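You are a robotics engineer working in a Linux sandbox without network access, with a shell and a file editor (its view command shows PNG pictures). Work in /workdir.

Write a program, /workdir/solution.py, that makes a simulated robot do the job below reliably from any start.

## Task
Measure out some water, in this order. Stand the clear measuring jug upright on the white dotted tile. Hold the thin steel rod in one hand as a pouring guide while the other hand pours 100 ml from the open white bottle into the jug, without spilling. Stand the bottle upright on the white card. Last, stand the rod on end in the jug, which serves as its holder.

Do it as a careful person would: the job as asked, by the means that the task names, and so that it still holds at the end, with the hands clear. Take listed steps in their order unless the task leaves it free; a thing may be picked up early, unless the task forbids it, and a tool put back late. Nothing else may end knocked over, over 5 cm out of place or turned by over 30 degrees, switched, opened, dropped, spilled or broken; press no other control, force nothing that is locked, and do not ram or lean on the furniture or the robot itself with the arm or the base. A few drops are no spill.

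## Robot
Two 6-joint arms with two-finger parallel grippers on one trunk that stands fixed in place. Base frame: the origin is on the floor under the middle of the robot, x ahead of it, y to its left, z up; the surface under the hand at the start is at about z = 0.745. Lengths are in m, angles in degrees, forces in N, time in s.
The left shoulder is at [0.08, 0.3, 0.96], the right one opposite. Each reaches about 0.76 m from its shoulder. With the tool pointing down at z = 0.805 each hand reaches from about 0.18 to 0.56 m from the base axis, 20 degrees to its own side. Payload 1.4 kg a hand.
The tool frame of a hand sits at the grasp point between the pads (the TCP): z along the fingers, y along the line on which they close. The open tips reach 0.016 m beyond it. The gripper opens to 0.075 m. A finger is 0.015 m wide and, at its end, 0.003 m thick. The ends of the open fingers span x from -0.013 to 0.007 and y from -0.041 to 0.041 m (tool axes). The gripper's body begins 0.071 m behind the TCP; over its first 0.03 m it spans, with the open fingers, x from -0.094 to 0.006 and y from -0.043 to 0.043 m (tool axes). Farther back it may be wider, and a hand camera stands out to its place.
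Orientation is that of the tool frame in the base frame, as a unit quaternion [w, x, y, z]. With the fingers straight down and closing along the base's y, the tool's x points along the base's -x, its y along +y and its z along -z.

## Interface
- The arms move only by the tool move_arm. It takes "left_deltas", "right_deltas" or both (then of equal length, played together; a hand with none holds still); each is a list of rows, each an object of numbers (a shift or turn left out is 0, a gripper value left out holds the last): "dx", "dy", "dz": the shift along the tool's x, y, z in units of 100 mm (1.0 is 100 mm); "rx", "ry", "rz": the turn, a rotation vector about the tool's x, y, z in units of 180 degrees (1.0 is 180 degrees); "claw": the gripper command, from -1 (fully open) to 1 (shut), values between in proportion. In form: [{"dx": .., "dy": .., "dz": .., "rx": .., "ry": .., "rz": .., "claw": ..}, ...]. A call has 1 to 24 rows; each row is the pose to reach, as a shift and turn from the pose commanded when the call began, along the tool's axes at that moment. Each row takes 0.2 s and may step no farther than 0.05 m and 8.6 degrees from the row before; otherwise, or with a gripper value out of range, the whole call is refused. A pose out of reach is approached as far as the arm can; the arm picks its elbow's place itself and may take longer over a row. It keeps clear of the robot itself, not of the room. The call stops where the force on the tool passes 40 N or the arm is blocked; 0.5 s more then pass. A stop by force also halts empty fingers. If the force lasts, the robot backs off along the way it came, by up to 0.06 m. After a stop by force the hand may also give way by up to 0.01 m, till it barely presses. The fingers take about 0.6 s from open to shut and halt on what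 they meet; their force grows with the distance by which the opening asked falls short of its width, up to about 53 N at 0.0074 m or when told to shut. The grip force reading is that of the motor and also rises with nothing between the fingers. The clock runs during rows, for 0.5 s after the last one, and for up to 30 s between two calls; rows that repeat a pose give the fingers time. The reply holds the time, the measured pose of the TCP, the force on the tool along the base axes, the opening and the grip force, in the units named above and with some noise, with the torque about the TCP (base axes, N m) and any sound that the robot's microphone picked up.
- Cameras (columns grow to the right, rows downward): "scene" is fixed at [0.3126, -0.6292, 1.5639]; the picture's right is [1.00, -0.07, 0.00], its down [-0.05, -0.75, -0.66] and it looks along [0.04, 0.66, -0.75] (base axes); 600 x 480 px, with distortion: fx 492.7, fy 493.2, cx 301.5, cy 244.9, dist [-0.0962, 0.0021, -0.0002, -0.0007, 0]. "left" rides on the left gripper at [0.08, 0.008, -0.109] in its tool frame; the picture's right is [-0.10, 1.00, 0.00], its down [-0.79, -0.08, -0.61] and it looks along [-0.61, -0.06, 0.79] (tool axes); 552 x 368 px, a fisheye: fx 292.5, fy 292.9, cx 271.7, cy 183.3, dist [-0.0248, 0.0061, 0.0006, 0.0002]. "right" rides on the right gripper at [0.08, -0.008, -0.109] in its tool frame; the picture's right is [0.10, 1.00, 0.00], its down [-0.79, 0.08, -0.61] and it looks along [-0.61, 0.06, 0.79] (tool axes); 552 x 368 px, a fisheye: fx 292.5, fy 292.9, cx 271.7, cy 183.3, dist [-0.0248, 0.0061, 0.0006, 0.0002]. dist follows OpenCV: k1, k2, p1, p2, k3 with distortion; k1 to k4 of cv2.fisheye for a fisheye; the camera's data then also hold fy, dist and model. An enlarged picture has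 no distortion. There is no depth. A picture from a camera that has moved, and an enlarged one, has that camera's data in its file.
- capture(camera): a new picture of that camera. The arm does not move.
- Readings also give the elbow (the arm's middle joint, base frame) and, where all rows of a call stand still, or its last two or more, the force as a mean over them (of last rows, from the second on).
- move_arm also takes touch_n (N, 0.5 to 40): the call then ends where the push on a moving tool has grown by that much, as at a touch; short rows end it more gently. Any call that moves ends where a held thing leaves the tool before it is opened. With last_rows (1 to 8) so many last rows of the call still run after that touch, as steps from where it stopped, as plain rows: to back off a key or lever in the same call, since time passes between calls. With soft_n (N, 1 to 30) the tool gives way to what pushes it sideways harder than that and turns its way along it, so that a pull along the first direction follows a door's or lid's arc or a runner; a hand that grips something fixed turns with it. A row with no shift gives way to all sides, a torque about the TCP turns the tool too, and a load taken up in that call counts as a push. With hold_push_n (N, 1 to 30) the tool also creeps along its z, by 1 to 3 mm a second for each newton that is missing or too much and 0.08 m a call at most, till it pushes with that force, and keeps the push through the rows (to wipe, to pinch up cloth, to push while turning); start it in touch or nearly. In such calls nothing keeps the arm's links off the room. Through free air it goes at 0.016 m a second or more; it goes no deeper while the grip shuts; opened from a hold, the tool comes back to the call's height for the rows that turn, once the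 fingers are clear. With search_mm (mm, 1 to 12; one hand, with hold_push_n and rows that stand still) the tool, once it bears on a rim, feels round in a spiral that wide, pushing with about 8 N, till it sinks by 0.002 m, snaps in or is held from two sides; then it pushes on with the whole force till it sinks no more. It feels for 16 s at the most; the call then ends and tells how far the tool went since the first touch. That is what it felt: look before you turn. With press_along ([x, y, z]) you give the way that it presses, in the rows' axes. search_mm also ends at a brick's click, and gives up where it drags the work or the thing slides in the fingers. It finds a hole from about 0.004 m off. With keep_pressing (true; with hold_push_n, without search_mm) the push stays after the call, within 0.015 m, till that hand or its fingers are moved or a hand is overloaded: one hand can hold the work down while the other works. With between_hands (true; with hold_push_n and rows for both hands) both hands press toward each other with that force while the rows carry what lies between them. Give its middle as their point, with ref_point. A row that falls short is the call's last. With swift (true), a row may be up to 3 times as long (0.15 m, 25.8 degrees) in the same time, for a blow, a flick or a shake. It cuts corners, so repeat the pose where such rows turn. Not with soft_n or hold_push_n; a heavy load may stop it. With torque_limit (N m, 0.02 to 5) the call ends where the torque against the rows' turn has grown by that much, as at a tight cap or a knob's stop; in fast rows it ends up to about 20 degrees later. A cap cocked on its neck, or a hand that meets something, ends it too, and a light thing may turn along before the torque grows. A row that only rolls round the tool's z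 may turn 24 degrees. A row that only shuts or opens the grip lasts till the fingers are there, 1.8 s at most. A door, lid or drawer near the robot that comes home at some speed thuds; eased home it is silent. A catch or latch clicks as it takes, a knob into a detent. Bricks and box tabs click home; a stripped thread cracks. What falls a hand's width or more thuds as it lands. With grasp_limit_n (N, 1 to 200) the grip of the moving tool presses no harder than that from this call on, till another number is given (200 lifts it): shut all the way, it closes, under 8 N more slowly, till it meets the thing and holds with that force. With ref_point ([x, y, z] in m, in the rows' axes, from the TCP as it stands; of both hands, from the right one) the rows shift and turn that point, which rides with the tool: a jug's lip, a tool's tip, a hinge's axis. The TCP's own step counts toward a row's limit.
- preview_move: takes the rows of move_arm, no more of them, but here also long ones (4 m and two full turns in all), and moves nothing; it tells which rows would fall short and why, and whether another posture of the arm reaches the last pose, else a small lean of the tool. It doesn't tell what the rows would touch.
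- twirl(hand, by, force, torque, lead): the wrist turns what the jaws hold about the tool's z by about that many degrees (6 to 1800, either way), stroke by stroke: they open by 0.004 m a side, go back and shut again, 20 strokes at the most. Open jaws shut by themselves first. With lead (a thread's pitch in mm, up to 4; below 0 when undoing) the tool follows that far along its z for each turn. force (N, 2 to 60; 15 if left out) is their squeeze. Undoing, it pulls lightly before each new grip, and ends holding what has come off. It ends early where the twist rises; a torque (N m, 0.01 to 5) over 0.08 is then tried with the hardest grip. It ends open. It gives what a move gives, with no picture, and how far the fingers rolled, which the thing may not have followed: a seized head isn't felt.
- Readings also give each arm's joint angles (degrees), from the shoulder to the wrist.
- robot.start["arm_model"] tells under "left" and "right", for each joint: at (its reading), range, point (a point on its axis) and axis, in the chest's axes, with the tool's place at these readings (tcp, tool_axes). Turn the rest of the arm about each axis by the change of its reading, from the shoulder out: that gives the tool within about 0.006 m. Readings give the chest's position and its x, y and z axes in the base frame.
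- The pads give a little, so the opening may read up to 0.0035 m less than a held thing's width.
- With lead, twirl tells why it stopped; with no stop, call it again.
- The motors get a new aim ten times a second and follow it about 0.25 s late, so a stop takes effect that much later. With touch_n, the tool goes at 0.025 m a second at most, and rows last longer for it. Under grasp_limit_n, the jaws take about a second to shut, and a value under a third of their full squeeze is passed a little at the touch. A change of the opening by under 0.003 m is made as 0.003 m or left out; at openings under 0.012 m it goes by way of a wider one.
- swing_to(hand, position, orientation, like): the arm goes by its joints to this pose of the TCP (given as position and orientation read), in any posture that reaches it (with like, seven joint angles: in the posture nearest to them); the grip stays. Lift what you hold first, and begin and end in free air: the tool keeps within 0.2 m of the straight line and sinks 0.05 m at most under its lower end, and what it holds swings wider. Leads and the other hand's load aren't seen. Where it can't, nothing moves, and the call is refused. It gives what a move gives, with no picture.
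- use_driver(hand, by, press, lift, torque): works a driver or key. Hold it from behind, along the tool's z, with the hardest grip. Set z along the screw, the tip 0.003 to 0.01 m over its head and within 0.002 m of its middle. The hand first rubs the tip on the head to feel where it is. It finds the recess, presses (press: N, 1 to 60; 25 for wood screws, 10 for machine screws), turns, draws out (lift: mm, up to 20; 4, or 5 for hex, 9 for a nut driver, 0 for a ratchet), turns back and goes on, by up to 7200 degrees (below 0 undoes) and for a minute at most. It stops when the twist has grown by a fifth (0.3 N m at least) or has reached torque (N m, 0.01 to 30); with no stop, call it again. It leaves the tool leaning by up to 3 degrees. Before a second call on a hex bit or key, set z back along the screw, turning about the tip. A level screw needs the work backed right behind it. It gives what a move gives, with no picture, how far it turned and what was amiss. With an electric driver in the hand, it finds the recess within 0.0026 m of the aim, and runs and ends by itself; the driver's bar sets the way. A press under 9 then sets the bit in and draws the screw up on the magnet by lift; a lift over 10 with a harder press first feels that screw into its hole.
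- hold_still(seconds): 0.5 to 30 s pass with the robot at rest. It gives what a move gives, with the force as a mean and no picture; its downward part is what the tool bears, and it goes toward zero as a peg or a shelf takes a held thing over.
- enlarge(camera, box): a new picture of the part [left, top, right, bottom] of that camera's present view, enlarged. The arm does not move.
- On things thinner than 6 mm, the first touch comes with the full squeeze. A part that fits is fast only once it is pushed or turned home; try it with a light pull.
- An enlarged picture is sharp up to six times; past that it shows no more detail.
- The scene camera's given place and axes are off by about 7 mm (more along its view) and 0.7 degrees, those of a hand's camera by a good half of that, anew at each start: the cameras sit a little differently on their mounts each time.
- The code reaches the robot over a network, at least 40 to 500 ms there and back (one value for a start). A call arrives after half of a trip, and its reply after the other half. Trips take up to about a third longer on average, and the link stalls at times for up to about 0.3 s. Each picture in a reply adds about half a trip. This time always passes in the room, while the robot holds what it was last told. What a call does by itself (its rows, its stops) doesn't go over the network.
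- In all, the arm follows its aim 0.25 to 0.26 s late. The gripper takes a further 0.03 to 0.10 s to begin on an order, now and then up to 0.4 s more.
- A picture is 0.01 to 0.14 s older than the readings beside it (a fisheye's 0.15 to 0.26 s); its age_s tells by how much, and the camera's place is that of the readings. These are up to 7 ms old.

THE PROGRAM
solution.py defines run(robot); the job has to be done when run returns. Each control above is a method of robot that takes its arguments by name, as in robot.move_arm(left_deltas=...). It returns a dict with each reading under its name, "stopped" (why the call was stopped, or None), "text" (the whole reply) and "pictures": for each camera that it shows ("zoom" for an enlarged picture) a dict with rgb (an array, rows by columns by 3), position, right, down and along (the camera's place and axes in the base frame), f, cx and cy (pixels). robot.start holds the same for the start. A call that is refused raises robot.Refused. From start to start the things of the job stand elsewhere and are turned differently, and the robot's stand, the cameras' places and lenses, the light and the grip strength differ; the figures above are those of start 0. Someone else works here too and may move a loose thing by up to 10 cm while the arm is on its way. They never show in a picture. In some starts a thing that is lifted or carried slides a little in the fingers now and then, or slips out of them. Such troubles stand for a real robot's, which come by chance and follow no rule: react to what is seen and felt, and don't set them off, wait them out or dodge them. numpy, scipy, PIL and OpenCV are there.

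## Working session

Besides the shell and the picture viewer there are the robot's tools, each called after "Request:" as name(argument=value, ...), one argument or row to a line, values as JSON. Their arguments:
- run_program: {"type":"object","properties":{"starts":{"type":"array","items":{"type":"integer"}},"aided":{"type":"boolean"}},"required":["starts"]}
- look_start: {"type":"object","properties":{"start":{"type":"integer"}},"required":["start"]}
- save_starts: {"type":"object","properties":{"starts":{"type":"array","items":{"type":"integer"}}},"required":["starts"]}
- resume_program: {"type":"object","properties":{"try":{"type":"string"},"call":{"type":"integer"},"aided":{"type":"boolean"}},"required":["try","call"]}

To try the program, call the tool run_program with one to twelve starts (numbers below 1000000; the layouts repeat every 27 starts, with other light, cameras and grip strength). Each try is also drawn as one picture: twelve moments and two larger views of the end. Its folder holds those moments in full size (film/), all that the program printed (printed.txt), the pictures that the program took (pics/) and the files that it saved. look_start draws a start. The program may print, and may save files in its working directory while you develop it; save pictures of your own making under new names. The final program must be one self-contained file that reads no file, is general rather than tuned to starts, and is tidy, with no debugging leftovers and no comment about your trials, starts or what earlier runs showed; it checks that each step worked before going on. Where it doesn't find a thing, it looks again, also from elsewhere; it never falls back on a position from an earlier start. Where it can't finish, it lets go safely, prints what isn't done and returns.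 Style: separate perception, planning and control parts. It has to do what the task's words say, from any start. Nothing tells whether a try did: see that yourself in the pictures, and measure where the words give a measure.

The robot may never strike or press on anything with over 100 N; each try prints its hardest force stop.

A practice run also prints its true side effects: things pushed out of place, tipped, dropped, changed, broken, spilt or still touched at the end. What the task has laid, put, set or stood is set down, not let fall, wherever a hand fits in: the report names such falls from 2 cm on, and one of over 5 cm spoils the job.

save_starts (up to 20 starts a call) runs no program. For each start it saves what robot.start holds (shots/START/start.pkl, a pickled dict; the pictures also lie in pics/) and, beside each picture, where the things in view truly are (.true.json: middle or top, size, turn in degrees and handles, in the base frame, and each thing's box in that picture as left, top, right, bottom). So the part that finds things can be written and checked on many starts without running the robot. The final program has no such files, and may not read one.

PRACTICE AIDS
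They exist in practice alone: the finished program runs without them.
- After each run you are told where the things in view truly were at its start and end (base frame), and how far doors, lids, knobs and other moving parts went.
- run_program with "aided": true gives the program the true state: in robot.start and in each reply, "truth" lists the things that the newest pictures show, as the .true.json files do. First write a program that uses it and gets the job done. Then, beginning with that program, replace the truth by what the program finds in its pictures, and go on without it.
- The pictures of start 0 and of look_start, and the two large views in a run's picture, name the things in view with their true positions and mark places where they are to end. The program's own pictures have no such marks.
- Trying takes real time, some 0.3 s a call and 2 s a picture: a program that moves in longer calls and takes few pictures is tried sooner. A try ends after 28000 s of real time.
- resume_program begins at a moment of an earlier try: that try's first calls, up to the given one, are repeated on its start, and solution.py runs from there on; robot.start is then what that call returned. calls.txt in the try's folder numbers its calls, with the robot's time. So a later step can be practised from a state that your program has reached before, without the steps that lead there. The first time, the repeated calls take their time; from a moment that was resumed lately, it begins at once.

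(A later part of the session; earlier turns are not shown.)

Request:
run_program(
  starts=[44,59,64,67,70,73,74,76],
  aided=true,
)

```text
start 44: the program ran to its end; ended at 1052 s after 575 calls; force stops 0; side effects: jug tipped; spilled 102 ml or g; jug is still touched; something was spilt; picture: runs/023_start44/film.png
truly, at the start (base frame, m): measuring jug middle [0.631, 0.007, 0.817], turned 166.0 degrees; calibration tile middle [0.418, -0.125, 0.753], turned -36.0 degrees; extension bar middle [0.422, 0.126, 0.754], turned 87.0 degrees; water bottle middle [0.379, -0.283, 0.839], turned -42.0 degrees; index card middle [0.555, -0.164, 0.746], turned 112.0 degrees; bottle cap middle [0.63, 0.27, 0.753], turned 0.0 degrees
truly, at the end (base frame, m): measuring jug middle [0.417, 0.466, 0.942], turned -147.0 degrees; calibration tile middle [0.418, -0.125, 0.753], turned -36.0 degrees; extension bar middle [0.411, 0.24, 0.754], turned -55.0 degrees; water bottle middle [0.557, -0.162, 0.841], turned -40.0 degrees; index card middle [0.555, -0.163, 0.746], turned 111.0 degrees; bottle cap middle [0.63, 0.27, 0.753], turned 0.0 degrees
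truly, parts that move: right wall cupboard door turns from 0 (shut) to 108 (open) degrees: 0 at the start, 0 to 0 on the way, 0 at the end
el tilt 87.4 56.0 ml ['56.2/0.017', '56.0/0.020', '55.8/0.023']
[410 t738 v151] level tilt 88.5 73.3 ml ['73.1/0.018', '73.3/0.019', '73.7/0.017']
[420 t755 v155] level tilt 89.8 81.0 ml ['91.4/0.022', '82.6/0.020', '79.8/0.017', '81.0/0.017']
[428 t768 v158] level tilt 90.3 88.7 ml ['88.7/0.018', '88.1/0.022', '90.0/0.023']
[438 t785 v162] level tilt 90.9 96.4 ml ['106.3/0.023', '95.6/0.017', '96.4/0.017', '96.4/0.021']
[446 t798 v165] level tilt 91.4 99.9 ml ['99.6/0.019', '99.9/0.021', '100.8/0.021']
[446 t798 v165] == done dose
[451 t812 v165]   settle right bottle [6, -1, 2] [-1, 0, 1]
[453 t815 v165]   settle right bottle [-2, 2, 10] [0, 0, 3]
[459 t821 v168] in hand bottle 0.41 change [0.9 0.4 0.5] [-0.   0.6 -0.1] err [1. 1. 2.] yaw 120/-40 tilt 0.8/1
[467 t833 v168]   settle right bottle [1, 0, 7] [1, -1, 3]
[468 t835 v168] grip right (0.075,) 0.075 0.0 [0.5, -0.3, 1.7]
[475 t851 v170]   route right None 0.008 True [0.036 0.03 ]
[482 t862 v174] find bottle 4 0.50 err [1. 3. 0.] yaw 120/-40 tilt 0.0/0
[485 t866 v176]   route right None 0.008 False [0.037 0.041]
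[488 t874 v178] find card 4 0.51 err [2. 1. 1.] yaw 112/111 tilt 0.0/0
[493 t884 v178] == done stand_bottle
[506 t904 v185] find jug 6 0.29 err [-0.  0.  1.] yaw 158/156 tilt 0.0/0
[506 t904 v185]   turn err [-0.  1.  1.] yaw 156/156 tilt 0.0/0
[507 t912 v185] rod rest [31. 11.]
[521 t935 v192] in hand rod 0.30 change [ 3.6 -0.   0.8] [ 0.1  1.4 -0. ] err [-2.  2. -1.] yaw 160/158 tilt 28.4/61
[524 t942 v192]   settle left rod [-1, 2, -12] [0, 1, -1]
[528 t950 v192]   settle left rod [0, -3, 8] [1, 1, 0]
[532 t957 v192] grip left (0.022,) 0.0221 0.1 [-1.2, -0.8, 0.1]
[548 t992 v200] rod in jug 0.29 err [-2. -1. -1.] yaw 153/154 tilt 16.8/75
[548 t992 v200] == done stand_rod
The jug holds about 100 ml.
TRUTH AT END [('measuring jug', [0.406, -0.122, 0.833], 156.0, 0), ('calibration tile', [0.418, -0.125, 0.753], -36.0, 0), ('extension bar', [0.392, -0.119, 0.839], 154.0, 75), ('water bottle', [0.557, -0.162, 0.841], -40.0, 0), ('index card', [0.555, -0.163, 0.746], 111.0, 0), ('bottle cap', [0.63, 0.27, 0.753], 0.0, 0)]
[562 t1012 v200] grip left (0.042,) 0.0421 0.1 [-1.0, -1.4, -0.7]
[564 t1016 v201] find jug 1 0.21 err [-2. -0.  1.] yaw 156/156 tilt 0.0/0
[564 t1016 v201] still there jug True
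[569 t1026 v201] grip left (0,) 0.0053 60.0 [0.7, -1.2, 0.5]
[572 t1031 v201]   settle left jug [-9, 12, -32] [-1, 0, -2]
emptied 113.69412955249341
real time 1622 cpu 83 calls 575 pictures 202 MB 519

start 59: the program ran to its end; ended at 1320 s after 614 calls; force stops 0; side effects: jug tipped; spilled 103 ml or g; jug is still touched; something was spilt; picture: runs/023_start59/film.png
truly, at the start (base frame, m): measuring jug middle [0.588, 0.061, 0.817], turned 9.0 degrees; calibration tile middle [0.335, -0.047, 0.753], turned 39.0 degrees; extension bar middle [0.393, 0.294, 0.754], turned 0.0 degrees; water bottle middle [0.475, -0.201, 0.839], turned 2.0 degrees; index card middle [0.594, -0.19, 0.746], turned -50.0 degrees; bottle cap middle [0.58, 0.32, 0.753], turned 0.0 degrees
truly, at the end (base frame, m): measuring jug middle [0.474, -0.331, 0.975], turned 77.0 degrees; calibration tile middle [0.335, -0.047, 0.753], turned 39.0 degrees; extension bar middle [0.385, -0.17, 0.754], turned -169.0 degrees; water bottle middle [0.597, -0.192, 0.841], turned 58.0 degrees; index card middle [0.596, -0.188, 0.746], turned -50.0 degrees
truly, parts that move: right wall cupboard door turns from 0 (shut) to 108 (open) degrees: 0 at the start, 0 to 0 on the way, 0 at the end
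4.0 26.4 ml ['26.4/0.016', '27.4/0.015', '26.3/0.021']
[444 t955 v154] level tilt 85.1 40.1 ml ['40.8/0.012', '40.1/0.009', '38.4/0.012']
[453 t973 v157] level tilt 86.2 60.5 ml ['60.5/0.015', '60.5/0.013', '62.2/0.014']
[461 t988 v160] level tilt 87.4 70.4 ml ['71.7/0.011', '70.3/0.012', '70.4/0.009']
[469 t1002 v163] level tilt 87.9 76.9 ml ['76.8/0.012', '76.9/0.010', '77.4/0.011']
[477 t1017 v166] level tilt 88.3 85.7 ml ['85.7/0.011', '85.2/0.012', '87.7/0.013']
[485 t1032 v169] level tilt 88.9 91.4 ml ['93.3/0.012', '91.4/0.012', '90.4/0.010']
[493 t1046 v172] level tilt 89.2 96.7 ml ['96.7/0.012', '97.4/0.011', '96.7/0.011']
[501 t1061 v175] level tilt 89.6 98.6 ml ['98.6/0.013', '100.8/0.010', '98.1/0.011']
[501 t1061 v175] == done dose
[506 t1076 v175]   settle right bottle [10, -2, 5] [1, 0, -1]
[510 t1082 v176] in hand bottle 0.27 change [-1.3  1.   1.5] [-0.  -1.2  0.1] err [-2. -4.  2.] yaw 113/63 tilt 1.2/1
[519 t1098 v176] grip right (0.075,) 0.0748 0.2 [-5.6, 0.2, 1.2]
[525 t1114 v178]   route right None 0.008 True [0.055 0.037]
[528 t1121 v180] find bottle 4 0.57 err [-1. -1.  0.] yaw 112/58 tilt 0.0/0
[535 t1137 v184] find card 4 0.54 err [-1. -0.  1.] yaw 129/-50 tilt 0.0/0
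[539 t1144 v184] == done stand_bottle
[550 t1168 v190] find jug 6 0.39 err [  4. -11.   1.] yaw 0/47 tilt 0.0/0
[550 t1168 v190]   turn err [ 0. -1.  1.] yaw 44/47 tilt 0.0/0
[551 t1177 v190] rod rest [41. 11.]
[561 t1203 v195] in hand rod 0.30 change [-3.9  0.4 -3.5] [-0.4 -0.8  0.2] err [-1. -1.  3.] yaw -171/-172 tilt 39.3/93
[573 t1228 v195]   settle left rod [-1, 0, 6] [0, 0, 5]
[574 t1229 v195] grip left (0.022,) 0.0224 0.1 [-1.2, 1.3, 1.8]
[589 t1259 v203] rod in jug 0.39 err [-1. -1.  0.] yaw -172/-176 tilt 14.8/92
[589 t1259 v203] == done stand_rod
The jug holds about 99 ml.
TRUTH AT END [('measuring jug', [0.348, -0.035, 0.833], 47.0, 0), ('calibration tile', [0.335, -0.047, 0.753], 39.0, 0), ('extension bar', [0.305, -0.053, 0.839], -176.0, 92), ('water bottle', [0.597, -0.192, 0.841], 58.0, 0), ('index card', [0.596, -0.188, 0.746], -50.0, 0), ('bottle cap', [0.58, 0.32, 0.753], 0.0, 0)]
[603 t1282 v203] grip left (0.042,) 0.0424 0.0 [2.0, 0.8, 1.4]
[605 t1286 v204] find jug 1 0.43 err [  4. -10.   1.] yaw 0/47 tilt 0.0/0
[605 t1286 v204] still there jug True
[609 t1295 v204] grip left (0,) 0.0051 55.5 [-0.9, 1.9, 1.2]
[611 t1299 v204]   settle left jug [-6, 8, -15] [0, 1, -3]
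emptied 111.92640696939061
real time 1799 cpu 111 calls 614 pictures 205 MB 505

start 64: the program ran to its end; ended at 1089 s after 523 calls; force stops 0; side effects: jug tipped; extension bar on the floor; spilled 101 ml or g; jug is still touched; extension bar was dropped, not set down; something was spilt; picture: runs/023_start64/film.png
truly, at the start (base frame, m): measuring jug middle [0.64, 0.188, 0.817], turned 10.0 degrees; calibration tile middle [0.393, 0.014, 0.753], turned 84.0 degrees; extension bar middle [0.407, 0.192, 0.754], turned -24.0 degrees; water bottle middle [0.37, -0.176, 0.839], turned 40.0 degrees; index card middle [0.595, -0.074, 0.746], turned -6.0 degrees; bottle cap middle [0.63, 0.37, 0.753], turned 0.0 degrees
truly, at the end (base frame, m): measuring jug middle [0.305, 1.054, 0.939], turned 128.0 degrees; calibration tile middle [0.393, 0.014, 0.753], turned 84.0 degrees; extension bar middle [0.157, 0.821, 0.007], turned 24.0 degrees; water bottle middle [0.598, -0.073, 0.841], turned 72.0 degrees; index card middle [0.597, -0.073, 0.746], turned -6.0 degrees
truly, parts that move: right wall cupboard door turns from 0 (shut) to 108 (open) degrees: 0 at the start, 0 to 0 on the way, 0 at the end
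ilt 80.9 15.0 ml ['15.5/0.008', '15.0/0.007', '14.8/0.007']
[352 t717 v127] level tilt 81.9 20.7 ml ['20.5/0.010', '20.7/0.008', '20.7/0.008']
[361 t734 v130] level tilt 83.0 41.8 ml ['41.8/0.007', '41.8/0.009', '42.3/0.008']
[370 t752 v133] level tilt 84.0 64.8 ml ['64.8/0.008', '64.9/0.009', '64.6/0.009']
[378 t767 v136] level tilt 85.1 71.6 ml ['71.9/0.010', '71.6/0.010', '71.6/0.010']
[386 t781 v139] level tilt 85.5 80.6 ml ['80.8/0.009', '80.6/0.009', '80.2/0.009']
[394 t796 v142] level tilt 86.0 87.9 ml ['88.5/0.011', '87.8/0.012', '87.9/0.010']
[402 t810 v145] level tilt 86.4 93.5 ml ['92.7/0.011', '93.5/0.011', '94.0/0.008']
[410 t824 v148] level tilt 86.7 98.6 ml ['98.5/0.012', '98.6/0.011', '99.5/0.012']
[410 t824 v148] == done dose
[415 t839 v148]   settle right bottle [12, 0, 14] [1, -1, 1]
[417 t840 v149] in hand bottle 0.27 change [ 0.2  1.  -0.1] [-0.2  0.1  0.4] err [ 2. -1.  1.] yaw 127/72 tilt 0.2/2
[423 t853 v149] grip right (0.075,) 0.0749 0.1 [-0.2, 0.2, 0.8]
[432 t875 v153] find bottle 4 0.63 err [-1.  2.  0.] yaw 128/72 tilt 0.0/0
[438 t886 v157] find card 4 0.47 err [-0.  1.  1.] yaw 174/-6 tilt 0.0/0
[443 t895 v157] == done stand_bottle
[455 t920 v163] find jug 6 0.39 err [-1. -0.  1.] yaw 9/6 tilt 0.0/0
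[455 t920 v163]   turn err [-1. -2.  1.] yaw 5/6 tilt 0.0/0
[456 t928 v163] rod rest [31. 11.]
[460 t937 v165]   route right None 0.008 True [0.034 0.036]
[465 t953 v168] in hand rod 0.44 change [-1.6 -1.7 -0.2] [ 0.5 -0.7 -0.2] err [-2. -1.  1.] yaw -179/178 tilt 29.4/67
[469 t962 v168]   settle left rod [-2, 1, -6] [-1, 0, 0]
[478 t978 v168] grip left (0.022,) 0.0224 0.0 [-0.5, 0.3, 2.1]
[494 t1014 v176] rod in jug 0.53 err [-1. -1. -3.] yaw -177/-180 tilt 21.8/73
[494 t1014 v176] == done stand_rod
The jug holds about 99 ml.
TRUTH AT END [('measuring jug', [0.407, 0.012, 0.833], 6.0, 0), ('calibration tile', [0.393, 0.014, 0.753], 84.0, 0), ('extension bar', [0.36, 0.004, 0.838], -180.0, 73), ('water bottle', [0.598, -0.073, 0.841], 72.0, 0), ('index card', [0.597, -0.073, 0.746], -6.0, 0), ('bottle cap', [0.63, 0.37, 0.753], 0.0, 0)]
[508 t1037 v176] grip left (0.042,) 0.0422 0.0 [1.7, 0.3, 0.6]
[510 t1042 v177] find jug 1 0.35 err [-0. -1.  1.] yaw 0/6 tilt 0.0/0
[510 t1042 v177] still there jug True
[517 t1055 v177] grip left (0,) 0.0045 55.9 [1.3, -1.9, -0.3]
[519 t1059 v177]   settle left jug [-6, 7, -14] [-1, 1, -2]
  [sound] 521 ['heard: thud']
emptied 117.14008880002338
real time 1616 cpu 96 calls 523 pictures 178 MB 519

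start 67: the program ran to its end; ended at 1063 s after 524 calls; force stops 0; side effects: jug tipped; spilled 104 ml or g; jug is still touched; something was spilt; picture: runs/023_start67/film.png
truly, at the start (base frame, m): measuring jug middle [0.461, 0.157, 0.817], turned 95.0 degrees; calibration tile middle [0.392, -0.082, 0.753], turned -73.0 degrees; extension bar middle [0.34, 0.279, 0.754], turned -179.0 degrees; water bottle middle [0.377, -0.206, 0.839], turned 75.0 degrees; index card middle [0.578, -0.263, 0.746], turned 66.0 degrees; bottle cap middle [0.58, 0.27, 0.753], turned 0.0 degrees
truly, at the end (base frame, m): measuring jug middle [0.546, -0.288, 1.029], turned -170.0 degrees; calibration tile middle [0.392, -0.082, 0.753], turned -73.0 degrees; extension bar middle [0.525, -0.204, 0.752], turned 90.0 degrees; water bottle middle [0.581, -0.263, 0.841], turned 118.0 degrees; index card middle [0.581, -0.261, 0.746], turned 66.0 degrees
truly, parts that move: right wall cupboard door turns from 0 (shut) to 108 (open) degrees: 0 at the start, 0 to 0 on the way, 0 at the end
, '5.1/0.102', '2.8/0.089']
[351 t692 v127] level tilt 85.1 22.9 ml ['22.9/0.022', '21.1/0.018', '23.0/0.015']
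[360 t709 v130] level tilt 86.2 47.7 ml ['48.9/0.021', '46.4/0.020', '47.7/0.021']
[369 t726 v133] level tilt 87.4 64.0 ml ['63.7/0.019', '64.0/0.022', '65.7/0.015']
[377 t740 v136] level tilt 88.5 75.6 ml ['75.6/0.016', '75.4/0.020', '76.4/0.020']
[385 t754 v139] level tilt 89.3 85.7 ml ['84.3/0.021', '85.7/0.016', '85.8/0.019']
[393 t768 v142] level tilt 89.9 91.9 ml ['91.9/0.016', '93.1/0.020', '91.6/0.021']
[401 t782 v145] level tilt 90.3 97.0 ml ['97.0/0.019', '98.4/0.018', '95.5/0.017']
[409 t796 v148] level tilt 90.7 99.4 ml ['99.4/0.019', '99.5/0.023', '99.1/0.018']
[409 t796 v148] == done dose
[414 t811 v148]   settle right bottle [9, -2, 11] [0, 0, -1]
[419 t818 v149] in hand bottle 0.36 change [6.8 1.1 2. ] [-0.  -1.4  0.1] err [ 3. -1.  2.] yaw 120/118 tilt 1.2/1
[421 t822 v149]   settle right bottle [2, 1, 6] [0, 1, 1]
[425 t828 v149] grip right (0.075,) 0.0745 0.0 [-4.6, 1.9, 1.6]
[434 t849 v153] find bottle 4 0.61 err [2. 1. 0.] yaw 120/118 tilt 0.0/0
[440 t859 v157] find card 4 0.54 err [ 3. -0.  1.] yaw 66/66 tilt 0.0/0
[444 t864 v157] == done stand_bottle
[455 t887 v163] find jug 6 0.32 err [ 17. -15.   1.] yaw 0/96 tilt 0.0/0
[455 t887 v163]   turn err [ 1. -1.  1.] yaw 94/96 tilt 0.0/0
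[456 t896 v163] rod rest [31. 11.]
[465 t913 v168] in hand rod 0.35 change [-2.3  1.8  3.7] [-0.7 -1.8  0.1] err [ 1.  1. -4.] yaw 171/170 tilt 31.9/61
[479 t940 v168] grip left (0.022,) 0.022 0.0 [0.5, -1.3, 1.5]
[497 t985 v176] rod in jug 0.35 err [-0. -1. -1.] yaw 165/163 tilt 13.5/78
[497 t985 v176] == done stand_rod
The jug holds about 99 ml.
TRUTH AT END [('measuring jug', [0.397, -0.072, 0.833], 96.0, 0), ('calibration tile', [0.392, -0.082, 0.753], -73.0, 0), ('extension bar', [0.365, -0.085, 0.84], 163.0, 78), ('water bottle', [0.581, -0.263, 0.841], 118.0, 0), ('index card', [0.581, -0.261, 0.746], 66.0, 0), ('bottle cap', [0.58, 0.27, 0.753], 0.0, 0)]
[511 t1008 v176] grip left (0.042,) 0.042 0.1 [0.8, 1.0, 0.4]
[513 t1012 v177] find jug 1 0.19 err [ 14. -15.   1.] yaw 0/96 tilt 0.0/0
[513 t1012 v177] still there jug True
[517 t1020 v177] grip left (0,) 0.0109 58.9 [1.0, 0.1, 2.0]
[521 t1027 v177]   settle left jug [-5, 3, -12] [-1, 1, -2]
[521 t1027 v177]   route left jug 0.008 False [0.042 0.043]
[521 t1027 v177]   route left jug 0.008 False [0.042 0.067]
emptied 121.41201220577105
real time 1611 cpu 95 calls 524 pictures 178 MB 505

start 70: the program ran to its end; ended at 926 s after 532 calls; force stops 0; side effects: jug tipped; spilled 99 ml or g; extension bar is still touched; jug is still touched; something was spilt; picture: runs/023_start70/film.png
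truly, at the start (base frame, m): measuring jug middle [0.489, -0.075, 0.817], turned 0.0 degrees; calibration tile middle [0.301, -0.095, 0.753], turned 179.0 degrees; extension bar middle [0.383, 0.111, 0.754], turned -115.0 degrees; water bottle middle [0.299, -0.287, 0.839], turned -160.0 degrees; index card middle [0.53, -0.273, 0.746], turned 9.0 degrees; bottle cap middle [0.53, 0.27, 0.753], turned 0.0 degrees
truly, at the end (base frame, m): measuring jug middle [0.342, 0.979, 0.959], turned 62.0 degrees; calibration tile middle [0.301, -0.095, 0.753], turned 179.0 degrees; extension bar middle [0.368, 0.951, 0.995], turned -110.0 degrees; water bottle middle [0.531, -0.274, 0.841], turned -180.0 degrees; index card middle [0.53, -0.272, 0.746], turned 9.0 degrees; fire extinguisher middle [0.559, 1.149, 0.759], turned -90.0 degrees
truly, parts that move: right wall cupboard door turns from 0 (shut) to 108 (open) degrees: 0 at the start, 0 to 0 on the way, 0 at the end; left wall cupboard door turns from 0 (shut) to 108 (open) degrees: 0 at the start, 0 to 0 on the way, 0 at the end
98', '4.0/0.055', '2.4/0.026', '3.8/0.059', '2.0/0.051', '2.7/0.045', '4.4/0.048', '2.3/0.057']
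[375 t640 v130] level tilt 84.0 31.9 ml ['30.9/0.014', '31.9/0.016', '31.9/0.011']
[384 t654 v133] level tilt 85.1 58.1 ml ['57.7/0.016', '58.1/0.014', '58.1/0.017']
[393 t668 v136] level tilt 86.2 78.3 ml ['76.7/0.020', '78.5/0.015', '78.3/0.018']
[401 t680 v139] level tilt 87.4 86.3 ml ['85.5/0.014', '86.4/0.017', '86.3/0.016']
[409 t691 v142] level tilt 87.8 93.5 ml ['93.6/0.018', '93.5/0.019', '93.0/0.021']
[417 t702 v145] level tilt 88.3 98.7 ml ['98.7/0.019', '98.3/0.017', '99.0/0.018']
[417 t702 v145] == done dose
[425 t717 v146] in hand bottle 0.38 change [1.6 1.1 2.5] [-0.2 -0.1 -0.5] err [-1. -2.  2.] yaw 128/-179 tilt 1.1/2
[431 t726 v146] grip right (0.075,) 0.0749 0.0 [-2.5, 1.8, 0.8]
[441 t745 v150] find bottle 4 0.61 err [1. 0. 0.] yaw 128/-180 tilt 0.0/0
[444 t748 v152]   route right None 0.008 True [0.038 0.03 ]
[447 t753 v154] find card 4 0.59 err [-0. -0.  1.] yaw 9/9 tilt 0.0/0
[447 t753 v154]   route right None 0.008 True [0.027 0.057]
[451 t761 v154] == done stand_bottle
[462 t777 v160] find jug 6 0.40 err [-1. -2.  0.] yaw 3/4 tilt 0.0/0
[462 t777 v160]   turn err [-1. -2.  0.] yaw 3/4 tilt 0.0/0
[463 t784 v160] rod rest [21. 11.]
[467 t790 v162]   route right None 0.008 False [0.044 0.052]
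[472 t801 v165] in hand rod 0.38 change [ 3.4 -0.9 -2.5] [ 0.3  2.1 -0.1] err [-3.  0.  3.] yaw 129/129 tilt 17.9/74
[476 t808 v165]   settle left rod [0, 3, -6] [0, 0, 0]
[485 t821 v165]   settle left rod [-1, 1, 6] [2, -3, 4]
[486 t823 v165] grip left (0.022,) 0.0221 0.0 [0.8, 0.6, 0.7]
[502 t853 v173] rod in jug 0.48 err [-2.  1. -2.] yaw 126/126 tilt 16.4/76
[502 t853 v173] == done stand_rod
The jug holds about 99 ml.
TRUTH AT END [('measuring jug', [0.317, -0.092, 0.833], 4.0, 0), ('calibration tile', [0.301, -0.095, 0.753], 179.0, 0), ('extension bar', [0.283, -0.071, 0.84], 126.0, 76), ('water bottle', [0.531, -0.274, 0.841], -180.0, 0), ('index card', [0.53, -0.272, 0.746], 9.0, 0), ('bottle cap', [0.53, 0.27, 0.753], 0.0, 0)]
[516 t870 v173] grip left (0.042,) 0.0421 0.0 [-0.1, -0.8, 1.2]
[519 t877 v174] find jug 1 0.32 err [-0.  0.  0.] yaw 3/4 tilt 0.0/0
[519 t877 v174] still there jug True
[525 t890 v174] grip left (0,) 0.0131 57.2 [1.8, -0.4, 0.5]
[528 t895 v174]   settle left jug [-4, 7, -16] [0, 0, -1]
[528 t895 v174]   route left jug 0.008 True [0.042 0.064]
emptied 109.83211752674048
real time 1408 cpu 113 calls 532 pictures 175 MB 485

start 73: the program ran to its end; ended at 985 s after 500 calls; force stops 0; side effects: jug is still touched; picture: runs/023_start73/film.png
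truly, at the start (base frame, m): measuring jug middle [0.576, 0.16, 0.817], turned 47.0 degrees; calibration tile middle [0.336, 0.039, 0.753], turned -101.0 degrees; extension bar middle [0.345, 0.227, 0.754], turned 108.0 degrees; water bottle middle [0.41, -0.242, 0.839], turned -99.0 degrees; index card middle [0.519, -0.206, 0.746], turned 3.0 degrees; bottle cap middle [0.58, 0.32, 0.753], turned 0.0 degrees
truly, at the end (base frame, m): measuring jug middle [0.357, 0.026, 0.877], turned -27.0 degrees; calibration tile middle [0.336, 0.039, 0.753], turned -101.0 degrees; extension bar middle [0.357, 0.058, 0.885], turned 45.0 degrees; water bottle middle [0.521, -0.209, 0.841], turned -66.0 degrees; index card middle [0.521, -0.203, 0.746], turned 3.0 degrees
truly, parts that move: right wall cupboard door turns from 0 (shut) to 108 (open) degrees: 0 at the start, 0 to 0 on the way, 0 at the end
1 73.4 ml ['73.3/0.020', '73.4/0.030', '73.7/0.026']
[357 t712 v130] level tilt 85.5 80.3 ml ['80.4/0.036', '80.3/0.029', '80.2/0.024']
[365 t725 v133] level tilt 85.9 86.3 ml ['86.3/0.027', '86.4/0.017', '86.2/0.028']
[373 t739 v136] level tilt 86.3 89.5 ml ['88.9/0.026', '89.8/0.028', '89.5/0.028']
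[381 t752 v139] level tilt 86.4 94.0 ml ['93.7/0.017', '94.1/0.023', '94.0/0.024']
[389 t766 v142] level tilt 86.7 96.6 ml ['96.6/0.025', '96.9/0.028', '96.4/0.027']
[397 t780 v145] level tilt 86.9 98.9 ml ['99.0/0.022', '98.8/0.027', '98.9/0.024']
[397 t780 v145] == done dose
[402 t793 v145]   settle right bottle [7, -4, 1] [3, -1, 1]
[405 t798 v146] in hand bottle 0.33 change [-0.8  1.3  1. ] [-0.3 -0.5  0.6] err [ 3. -0.  1.] yaw 120/-59 tilt 0.4/2
[414 t813 v146] grip right (0.075,) 0.075 0.0 [-0.6, -0.6, 2.0]
[423 t835 v150] find bottle 4 0.51 err [ 4. -0.  0.] yaw 120/-66 tilt 0.0/0
[429 t845 v154] find card 4 0.52 err [4. 1. 1.] yaw 3/3 tilt 0.0/0
[433 t850 v154] == done stand_bottle
[440 t864 v158]   route right None 0.008 True [0.029 0.051]
[443 t872 v160] find jug 6 0.36 err [-1.  5.  1.] yaw 0/-21 tilt 0.0/0
[443 t872 v160]   turn err [-2.  1.  1.] yaw -18/-21 tilt 0.0/0
[444 t878 v160] rod rest [11. 11.]
[453 t894 v165] in hand rod 0.39 change [ 1.2  0.3 -1.3] [-0.3  0.1  0. ] err [-2.  1.  2.] yaw 99/96 tilt 10.4/81
[461 t911 v165] grip left (0.022,) 0.022 0.0 [-1.1, 0.9, 3.3]
[477 t946 v173] rod in jug 0.47 err [-0.  1. -2.] yaw 97/94 tilt 15.1/76
[477 t946 v173] == done stand_rod
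The jug holds about 99 ml.
TRUTH AT END [('measuring jug', [0.352, 0.031, 0.833], -21.0, 0), ('calibration tile', [0.336, 0.039, 0.753], -101.0, 0), ('extension bar', [0.334, 0.067, 0.84], 94.0, 76), ('water bottle', [0.521, -0.209, 0.841], -66.0, 0), ('index card', [0.521, -0.203, 0.746], 3.0, 0), ('bottle cap', [0.58, 0.32, 0.753], 0.0, 0)]
[491 t968 v173] grip left (0.042,) 0.0418 0.0 [3.2, 0.5, 1.6]
[493 t972 v174] find jug 1 0.26 err [-3. -0.  1.] yaw -18/-21 tilt 0.0/0
[493 t972 v174] still there jug True
[497 t979 v174] grip left (0,) 0.004 59.7 [-1.5, 0.7, -0.2]
[500 t984 v174]   settle left jug [-2, -1, -12] [0, 0, -1]
[500 t984 v174]   route left jug 0.008 False [0.043 0.079]
[500 t984 v174]   route left jug 0.008 False [0.043 0.055]
[500 t984 v174]   route left jug 0.008 False [0.043 0.037]
[500 t984 v174]   route left jug 0.008 False [0.043 0.038]
[500 t984 v174]   route left jug 0.008 False [0.043 0.035]
real time 1602 cpu 132 calls 500 pictures 175 MB 522

start 74: the program ran to its end; ended at 993 s after 494 calls; force stops 0; side effects: jug tipped; spilled 104 ml or g; jug is still touched; something was spilt; picture: runs/023_start74/film.png
truly, at the start (base frame, m): measuring jug middle [0.521, 0.211, 0.817], turned -119.0 degrees; calibration tile middle [0.345, 0.05, 0.753], turned 14.0 degrees; extension bar middle [0.283, 0.216, 0.754], turned -106.0 degrees; water bottle middle [0.289, -0.167, 0.839], turned -117.0 degrees; index card middle [0.521, -0.034, 0.746], turned 40.0 degrees; bottle cap middle [0.53, 0.37, 0.753], turned 0.0 degrees
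truly, at the end (base frame, m): measuring jug middle [0.386, 0.941, 0.964], turned -51.0 degrees; calibration tile middle [0.345, 0.05, 0.753], turned 14.0 degrees; extension bar middle [0.338, 0.721, 0.752], turned -89.0 degrees; water bottle middle [0.526, -0.033, 0.841], turned -112.0 degrees; index card middle [0.523, -0.031, 0.746], turned 40.0 degrees
truly, parts that move: right wall cupboard door turns from 0 (shut) to 108 (open) degrees: 0 at the start, 0 to 0 on the way, 0 at the end
/0.007']
[303 t602 v112] level tilt 79.8 -2.5 ml ['-2.5/0.008']
[312 t618 v115] level tilt 80.9 12.9 ml ['13.3/0.005', '12.4/0.005', '12.9/0.005']
[321 t635 v118] level tilt 81.9 25.3 ml ['25.3/0.005', '25.3/0.008', '27.7/0.005']
[330 t652 v121] level tilt 83.0 43.9 ml ['43.7/0.006', '43.9/0.007', '44.2/0.007']
[339 t669 v124] level tilt 84.0 66.2 ml ['66.2/0.005', '66.3/0.006', '66.1/0.005']
[347 t682 v127] level tilt 85.1 76.7 ml ['76.7/0.005', '77.0/0.005', '76.2/0.004']
[355 t695 v130] level tilt 85.7 82.3 ml ['82.3/0.007', '83.2/0.007', '81.2/0.007']
[363 t709 v133] level tilt 86.0 88.7 ml ['87.6/0.006', '88.7/0.007', '88.8/0.005']
[371 t722 v136] level tilt 86.4 96.3 ml ['97.4/0.004', '96.3/0.005', '94.6/0.007']
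[379 t735 v139] level tilt 86.8 98.8 ml ['98.9/0.008', '98.7/0.006', '98.8/0.005']
[379 t735 v139] == done dose
[385 t750 v139]   settle right bottle [9, 3, 11] [1, 0, 0]
[387 t752 v140] in hand bottle 0.33 change [-0.1  1.4  5. ] [ 0.  -3.2 -0. ] err [ 0. -1.  3.] yaw 135/-112 tilt 3.4/2
[395 t765 v140] grip right (0.075,) 0.0751 0.0 [-3.0, -0.6, 1.9]
[404 t787 v144] find bottle 4 0.42 err [0. 3. 0.] yaw 135/-112 tilt 0.0/0
[410 t797 v148] find card 4 0.54 err [-1.  3.  1.] yaw 41/40 tilt 0.0/0
[415 t806 v148] == done stand_bottle
[425 t823 v154] find jug 6 0.29 err [28. -0.  1.] yaw 0/176 tilt 0.0/0
[425 t823 v154]   turn err [-0.  1.  1.] yaw 176/176 tilt 0.0/0
[427 t833 v154] rod rest [21. 11.]
[436 t849 v159] in hand rod 0.37 change [ 8.4  1.4 -1.8] [-0.5  3.6  0.1] err [-4. -0.  1.] yaw -177/-177 tilt 16.9/75
[447 t870 v159] grip left (0.022,) 0.0221 0.1 [-1.0, 1.0, 1.8]
[465 t919 v167] rod in jug 0.35 err [-0. -1. -1.] yaw 178/176 tilt 13.8/78
[465 t919 v167] == done stand_rod
The jug holds about 99 ml.
TRUTH AT END [('measuring jug', [0.333, 0.049, 0.833], 176.0, 0), ('calibration tile', [0.345, 0.05, 0.753], 14.0, 0), ('extension bar', [0.314, 0.048, 0.84], 176.0, 78), ('water bottle', [0.526, -0.033, 0.841], -112.0, 0), ('index card', [0.523, -0.031, 0.746], 40.0, 0), ('bottle cap', [0.53, 0.37, 0.753], 0.0, 0)]
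[479 t940 v167] grip left (0.042,) 0.0422 0.1 [-1.2, 0.7, -2.3]
[482 t949 v168] find jug 1 0.38 err [2. 2. 1.] yaw 176/176 tilt 0.0/0
[482 t949 v168] still there jug True
[487 t958 v168] grip left (0,) 0.0061 52.5 [-1.1, 1.3, 2.2]
[490 t963 v168]   settle left jug [-8, 9, -13] [-1, -1, 1]
[490 t963 v168]   route left jug 0.008 True [0.044 0.045]
emptied 111.36076885976301
real time 1494 cpu 105 calls 494 pictures 169 MB 515

start 76: the program ran to its end; ended at 1145 s after 613 calls; force stops 0; side effects: jug tipped; spilled 100 ml or g; extension bar is still touched; jug is still touched; something was spilt; picture: runs/023_start76/film.png
truly, at the start (base frame, m): measuring jug middle [0.568, -0.014, 0.817], turned -2.0 degrees; calibration tile middle [0.388, 0.106, 0.753], turned -79.0 degrees; extension bar middle [0.403, 0.274, 0.754], turned 71.0 degrees; water bottle middle [0.317, -0.229, 0.839], turned -28.0 degrees; index card middle [0.494, -0.184, 0.746], turned -16.0 degrees; bottle cap middle [0.58, 0.32, 0.753], turned 0.0 degrees
truly, at the end (base frame, m): measuring jug middle [0.315, 0.989, 0.991], turned 21.0 degrees; calibration tile middle [0.388, 0.106, 0.753], turned -79.0 degrees; extension bar middle [0.325, 0.963, 1.041], turned -100.0 degrees; water bottle middle [0.496, -0.19, 0.841], turned -21.0 degrees; index card middle [0.494, -0.181, 0.746], turned -16.0 degrees
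truly, parts that move: right wall cupboard door turns from 0 (shut) to 108 (open) degrees: 0 at the start, 0 to 0 on the way, 0 at the end
6', '19.6/0.016', '20.3/0.014']
[436 t818 v143] level tilt 86.2 36.9 ml ['36.5/0.015', '36.9/0.014', '37.2/0.014']
[445 t833 v146] level tilt 87.4 56.9 ml ['56.9/0.018', '57.1/0.014', '56.6/0.014']
[454 t848 v149] level tilt 88.5 77.0 ml ['76.1/0.011', '77.0/0.014', '77.6/0.016']
[462 t860 v152] level tilt 89.8 85.8 ml ['86.8/0.014', '85.8/0.013', '85.2/0.015']
[470 t872 v155] level tilt 90.4 91.6 ml ['91.6/0.015', '89.4/0.014', '91.6/0.014']
[478 t884 v158] level tilt 90.8 93.2 ml ['92.7/0.014', '93.2/0.014', '93.6/0.015']
[492 t905 v164] level tilt 91.0 97.6 ml ['95.3/0.011', '98.1/0.015', '94.0/0.020', '97.7/0.015', '97.6/0.014', '97.5/0.015']
[500 t917 v167] level tilt 91.3 98.7 ml ['98.7/0.015', '95.8/0.017', '99.5/0.016']
[500 t917 v167] == done dose
[505 t930 v167]   settle right bottle [8, 1, 5] [0, -1, 2]
[508 t935 v167]   settle right bottle [4, -2, 8] [0, 0, 2]
[510 t936 v168] in hand bottle 0.39 change [-1.4  0.7  1.9] [-0.2 -1.5  0.3] err [-1. -3.  1.] yaw 135/-6 tilt 1.5/1
[516 t946 v168] grip right (0.075,) 0.075 0.1 [-0.3, 0.2, 1.1]
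[526 t967 v172] find bottle 4 0.56 err [-1.  0.  0.] yaw 135/-21 tilt 0.0/0
[532 t977 v176] find card 4 0.53 err [-1. -2.  1.] yaw 163/-16 tilt 0.0/0
[536 t981 v176] == done stand_bottle
[544 t1000 v180]   route right None 0.008 True [0.031 0.055]
[547 t1007 v182] find jug 6 0.42 err [-2. -1.  1.] yaw 0/10 tilt 0.0/0
[547 t1007 v182]   turn err [-2.  1.  1.] yaw 9/10 tilt 0.0/0
[548 t1013 v182] rod rest [11. 11.]
[557 t1028 v187] in hand rod 0.41 change [-1.2  1.1  0.1] [-0.   0.2  0. ] err [ 1. -1.  2.] yaw 139/137 tilt 9.5/101
[568 t1048 v187] grip left (0.022,) 0.0224 0.1 [-1.6, -0.1, 0.1]
[583 t1074 v195] rod in jug 0.39 err [ 3.  0. -0.] yaw 152/143 tilt 19.8/111
[583 t1074 v195] == done stand_rod
The jug holds about 99 ml.
TRUTH AT END [('measuring jug', [0.401, 0.108, 0.833], 11.0, 0), ('calibration tile', [0.388, 0.106, 0.753], -79.0, 0), ('extension bar', [0.365, 0.124, 0.838], 143.0, 111), ('water bottle', [0.496, -0.19, 0.841], -21.0, 0), ('index card', [0.494, -0.181, 0.746], -16.0, 0), ('bottle cap', [0.58, 0.32, 0.753], 0.0, 0)]
[597 t1093 v195] grip left (0.042,) 0.0424 0.0 [-0.4, 0.9, 0.8]
[599 t1098 v196] find jug 1 0.29 err [-0. -2.  1.] yaw 0/11 tilt 0.0/0
[599 t1098 v196] still there jug True
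[607 t1115 v196] grip left (0,) 0.0135 52.3 [1.6, -1.1, -0.5]
[610 t1120 v196]   settle left jug [-14, 7, -13] [-2, 1, -2]
emptied 108.39777355452881
real time 1668 cpu 109 calls 613 pictures 197 MB 517
```

```bash
cd /workdir && for d in runs/023_*; do echo "== $d"; awk '/TRUTH AT END/{exit} 1' $d/printed.txt | grep -E "Trouble|\[stop\]|sound|pinch|before firm|route .* False|rod shift|gauge usable|pour bearing" | sed -E 's/^\[[0-9]+ t[0-9]+ (v[0-9]+)\] */\1 /' | cut -c1-130; done
```

```text
== runs/023_start44
v90 pinch 0.011 4.8
v90 before firm grip 0.0108 4.7
v108 pour bearing 130 back 0.003 slant 34 bottle 115.0 0.9
v113 gauge usable 32
v176 route right None 0.008 False [0.037 0.041]
== runs/023_start59
v73 rod shift True
Trouble in pouring the water along the rod: the rod is no longer where it was.
v86 rod shift True
v92 pinch 0.0105 20.7
v92 before firm grip 0.0105 20.6
Trouble in pouring the water along the rod: the rod did not swing into line.
v102 pinch 0.0108 5.1
v102 before firm grip 0.0108 5.3
v117 pour bearing 140 back -0.012 slant 42 bottle 117.0 -0.9
v124 gauge usable 28
== runs/023_start64
v73 rod shift True
v79 pinch 0.0109 3.4
v79 before firm grip 0.0109 4.3
v94 pour bearing 150 back 0.003 slant 42 bottle 117.0 -0.9
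v100 gauge usable 27
== runs/023_start67
v73 rod shift True
v79 pinch 0.0109 2.3
v79 before firm grip 0.0109 2.1
v94 pour bearing 140 back 0.003 slant 34 bottle 117.0 -0.9
v99 gauge usable 29
== runs/023_start70
v51 route right None 0.008 False [0.029 0.049]
v53 route right None 0.008 False [0.031 0.025]
Trouble in standing the jug on the tile: the right arm finds no way.
v77 rod shift True
v83 pinch 0.011 2.8
v83 before firm grip 0.0109 3.0
v98 pour bearing 140 back 0.018 slant 18 bottle 115.0 0.9
v103 gauge usable 27
v162 route right None 0.008 False [0.044 0.052]
== runs/023_start73
v57 route left None 0.008 False [0.032 0.034]
v79 pinch 0.0136 4.3
v79 before firm grip 0.0109 7.1
v94 pour bearing 120 back -0.012 slant 42 bottle 117.0 -0.9
v99 gauge usable 32
== runs/023_start74
v41 route right None 0.008 False [0.041 0.034]
v53 route left None 0.008 False [0.033 0.036]
v73 rod shift True
v79 pinch 0.0109 2.5
v79 before firm grip 0.0109 1.5
v88 route right None 0.008 False [0.034 0.035]
v94 pour bearing 150 back 0.003 slant 26 bottle 116.0 -0.9
v99 gauge usable 23
== runs/023_start76
v84 rod shift True
v90 pinch 0.0154 2.5
v90 before firm grip 0.0104 21.2
Trouble in pouring the water along the rod: the rod did not swing into line.
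v100 pinch 0.011 2.8
v100 before firm grip 0.011 3.2
v115 pour bearing 140 back 0.003 slant 34 bottle 118.0 -0.9
v120 gauge usable 34
```

```bash
cd /workdir && wc -l src/*.py && cat mk.sh && cat src/00_head.py src/38_water.py
```

```text
    22 src/00_head.py
   117 src/10_geometry.py
   136 src/20_model.py
    89 src/25_things.py
   107 src/30_views.py
   108 src/32_tile.py
    94 src/34_outlines.py
   220 src/36_finding.py
   122 src/38_water.py
   248 src/40_planning.py
   276 src/44_moves.py
   187 src/50_control.py
   323 src/54_cell.py
   322 src/60_task.py
  2371 total
#!/bin/bash
# usage: mk.sh [extra files...]  -> solution.py (dev build with recorder)
cd /workdir; cat src/[0-6]*.py "$@" dev/rec.py > solution.py; python3 -c "import ast;ast.parse(open('solution.py').read())"
"""Measure 100 ml of water into a jug, with a steel rod as a pouring guide.

Parts: geometry, arm model, perception, planning, control, and the job itself.
Lengths are in metres and angles in radians; poses are 4 x 4 matrices in the base frame.
"""
import math
from dataclasses import dataclass, field

import cv2
import numpy as np
from scipy import ndimage
from scipy.optimize import least_squares
from scipy.spatial.transform import Rotation

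rad = np.radians
RANDOM = np.random.default_rng(0)


class Trouble(Exception):
    """A step did not work out."""


# ======================================================================================
# Perception: the water
# ======================================================================================

WATER_INDEX = 1.333
BORDER_STEP = 0.00015
CREEP_SIZES = [0.0003, 0.00004, 0.001, 0.001]  # how far each of the creep's modes may move the tile's border


def jug_volume(depth):
    """Millilitres that the jug holds at this depth."""
    return 1e6 * math.pi * depth * (0.0474 + 0.0355 * depth) ** 2


def seen_through_water(points, eye, depth):
    """Where on their own level the points seem to lie when a sheet of water covers them."""
    out, height = points[..., :2] - eye[:2], eye[2] - points[..., 2:]
    slope = norm(out)[..., None] / height
    for _ in range(3):
        stretch = height / (height - depth + depth / np.sqrt(WATER_INDEX ** 2 + (WATER_INDEX ** 2 - 1) * slope ** 2))
        slope = stretch * norm(out)[..., None] / height
    return np.concatenate([eye[:2] + stretch * out, points[..., 2:]], -1)


def robust_solution(rows, seen, doubts):
    """Solve linear equations that are so far in doubt, some of them quite wrong. Returns the values and the misfits."""
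    rest = 0.0
    for _ in range(8):
        weight = 1 / np.hypot(doubts, 0.7 * rest)
        values = np.linalg.lstsq(rows * weight[:, None], seen * weight, rcond=None)[0]
        rest = seen - rows @ values
    return values, rest


def tile_border():
    """Points round short pieces of the tile's border, as (piece, across, along, xyz), and each piece's outward direction."""
    side, place = grid(rad([0, 90, 180, 270]), np.arange(-0.045, 0.046, 0.005))
    across, along = np.meshgrid(np.arange(-12, 13) * BORDER_STEP, np.arange(-16, 17, 2) * BORDER_STEP, indexing="ij")
    outward = heading(side)[:, None, None]
    points = (TILE_HALF + across[..., None]) * outward + (place[:, None, None] + along)[..., None] * np.cross(UP, outward)
    return points + TILE_MIDDLE, heading(side)


def creep_modes(points):
    """How points on the tile seem to move as the camera turns, comes closer, and shifts along x and y."""
    return np.stack(np.broadcast_arrays(np.cross(UP, points) / TILE_HALF, points / TILE_HALF, *np.eye(3)[:2]), -1)


class WaterGauge:
    """Tells the water's depth from how it displaces the tile's dots. The tile's dry corners show how the camera creeps."""

    def __init__(self, view, dots, jug, depth):
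        self.dots, self.bias, self.creep = dots, np.zeros_like(TILE_DOTS), np.zeros(4)
        self.depth = self.first_depth = depth
        self.zeros = [0.0]  # what it showed, beyond the first depth, while no water had run
        for _ in range(3):
            offsets, contrast = self.dot_offsets(view, depth)
            self.bias = self.bias + offsets

        def from_axis(points):
            places = apply(dots, points)
            entry = places + (view.eye - places) * 0.02 / (view.eye[2] - TILE_TOP)
            return norm((np.array([places, entry]) - jug[:3, 3])[..., :2])

        def in_view(points):
            return view.usable(view.project(apply(dots, points)))

        self.usable = (from_axis(TILE_DOTS).max(0) < 0.0425) & in_view(TILE_DOTS) & (contrast > 0.1) & (norm(offsets) < 0.0001)
        border, outward = tile_border()
        dry = ((from_axis(border).min(0) > JUG_FOOT + 0.003) & in_view(border)).all((1, 2))
        self.border, self.outward = border[dry], outward[dry]
        self.profiles = self.border_profiles(view)

    def expected(self, view, points, depth):
        return seen_through_water(apply(self.dots, points + creep_modes(points) @ self.creep), view.eye, depth)

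    def dot_offsets(self, view, depth):
        return dot_offsets(grey(view), lambda points: view.project(self.expected(view, points + self.bias[:, None], depth)))

    def border_profiles(self, view):
        return sample(blur(grey(view), 0.8), view.project(self.expected(view, self.border, 0.0))).mean(2)

    def border_offsets(self, view):
        """How far outward of where it is expected each piece of the border lies, and how uncertain that is."""
        now, first = self.border_profiles(view), self.profiles
        slope = np.gradient((now + first) / 2, BORDER_STEP, axis=1)
        terms = np.stack(np.broadcast_arrays(-slope, first, 1.0, np.arange(first.shape[1])), -1)
        solver = np.linalg.pinv(terms)
        values = solver @ (now - first)[..., None]
        rest = now - first - (terms @ values)[..., 0]
        return values[:, 0, 0], np.hypot(2.5 * np.hypot(rest.std(1), 0.1) * norm(solver[:, 0]), 1e-5)

    def measure(self, view):
        """The depth, and how far the dots stray from it, which tells of ripples; None if they do not show."""
        depth = self.depth
        for _ in range(6):
            offsets, contrast = self.dot_offsets(view, depth)
            good = self.usable & (contrast > 0.1)
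            if good.sum() < 8:
                return None
            per_depth = (self.expected(view, TILE_DOTS, depth + 0.001) - self.expected(view, TILE_DOTS, depth)) / 0.001
            dot_rows = np.dstack([per_depth @ self.dots[:3, :3], creep_modes(TILE_DOTS)])[good, :2].reshape(-1, 5)
            shifts, doubts = self.border_offsets(view)
            border_rows = np.c_[0 * shifts, (self.outward[:, None] @ creep_modes(self.border.mean((1, 2))))[:, 0]]
            values, rest = robust_solution(np.vstack([dot_rows, border_rows, np.eye(5)[1:]]),
                                           np.r_[offsets[good, :2].ravel(), shifts, -self.creep],
                                           np.r_[np.full(len(dot_rows), 2e-5), doubts, CREEP_SIZES])
            depth, self.creep = float(np.clip(depth + values[0], -0.003, 0.05)), self.creep + values[1:]
        self.depth = depth
        return depth, np.median(norm(rest[:len(dot_rows)].reshape(-1, 2)))

    def level(self, readings, patient):
        """The depth that these readings agree on; None if it is worth waiting for the water to calm down."""
        depths, strays = np.array(readings[-3 if patient else -6:]).T
        calm, rise = strays < 0.00004, depths[-1] - self.first_depth
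        if calm.all() and abs(rise) < 0.001:
            self.zeros.append(rise)
        elif patient and not (calm.sum() == 3 and np.ptp(depths) < 0.0005):
            return None
        return float(np.median(depths))
```

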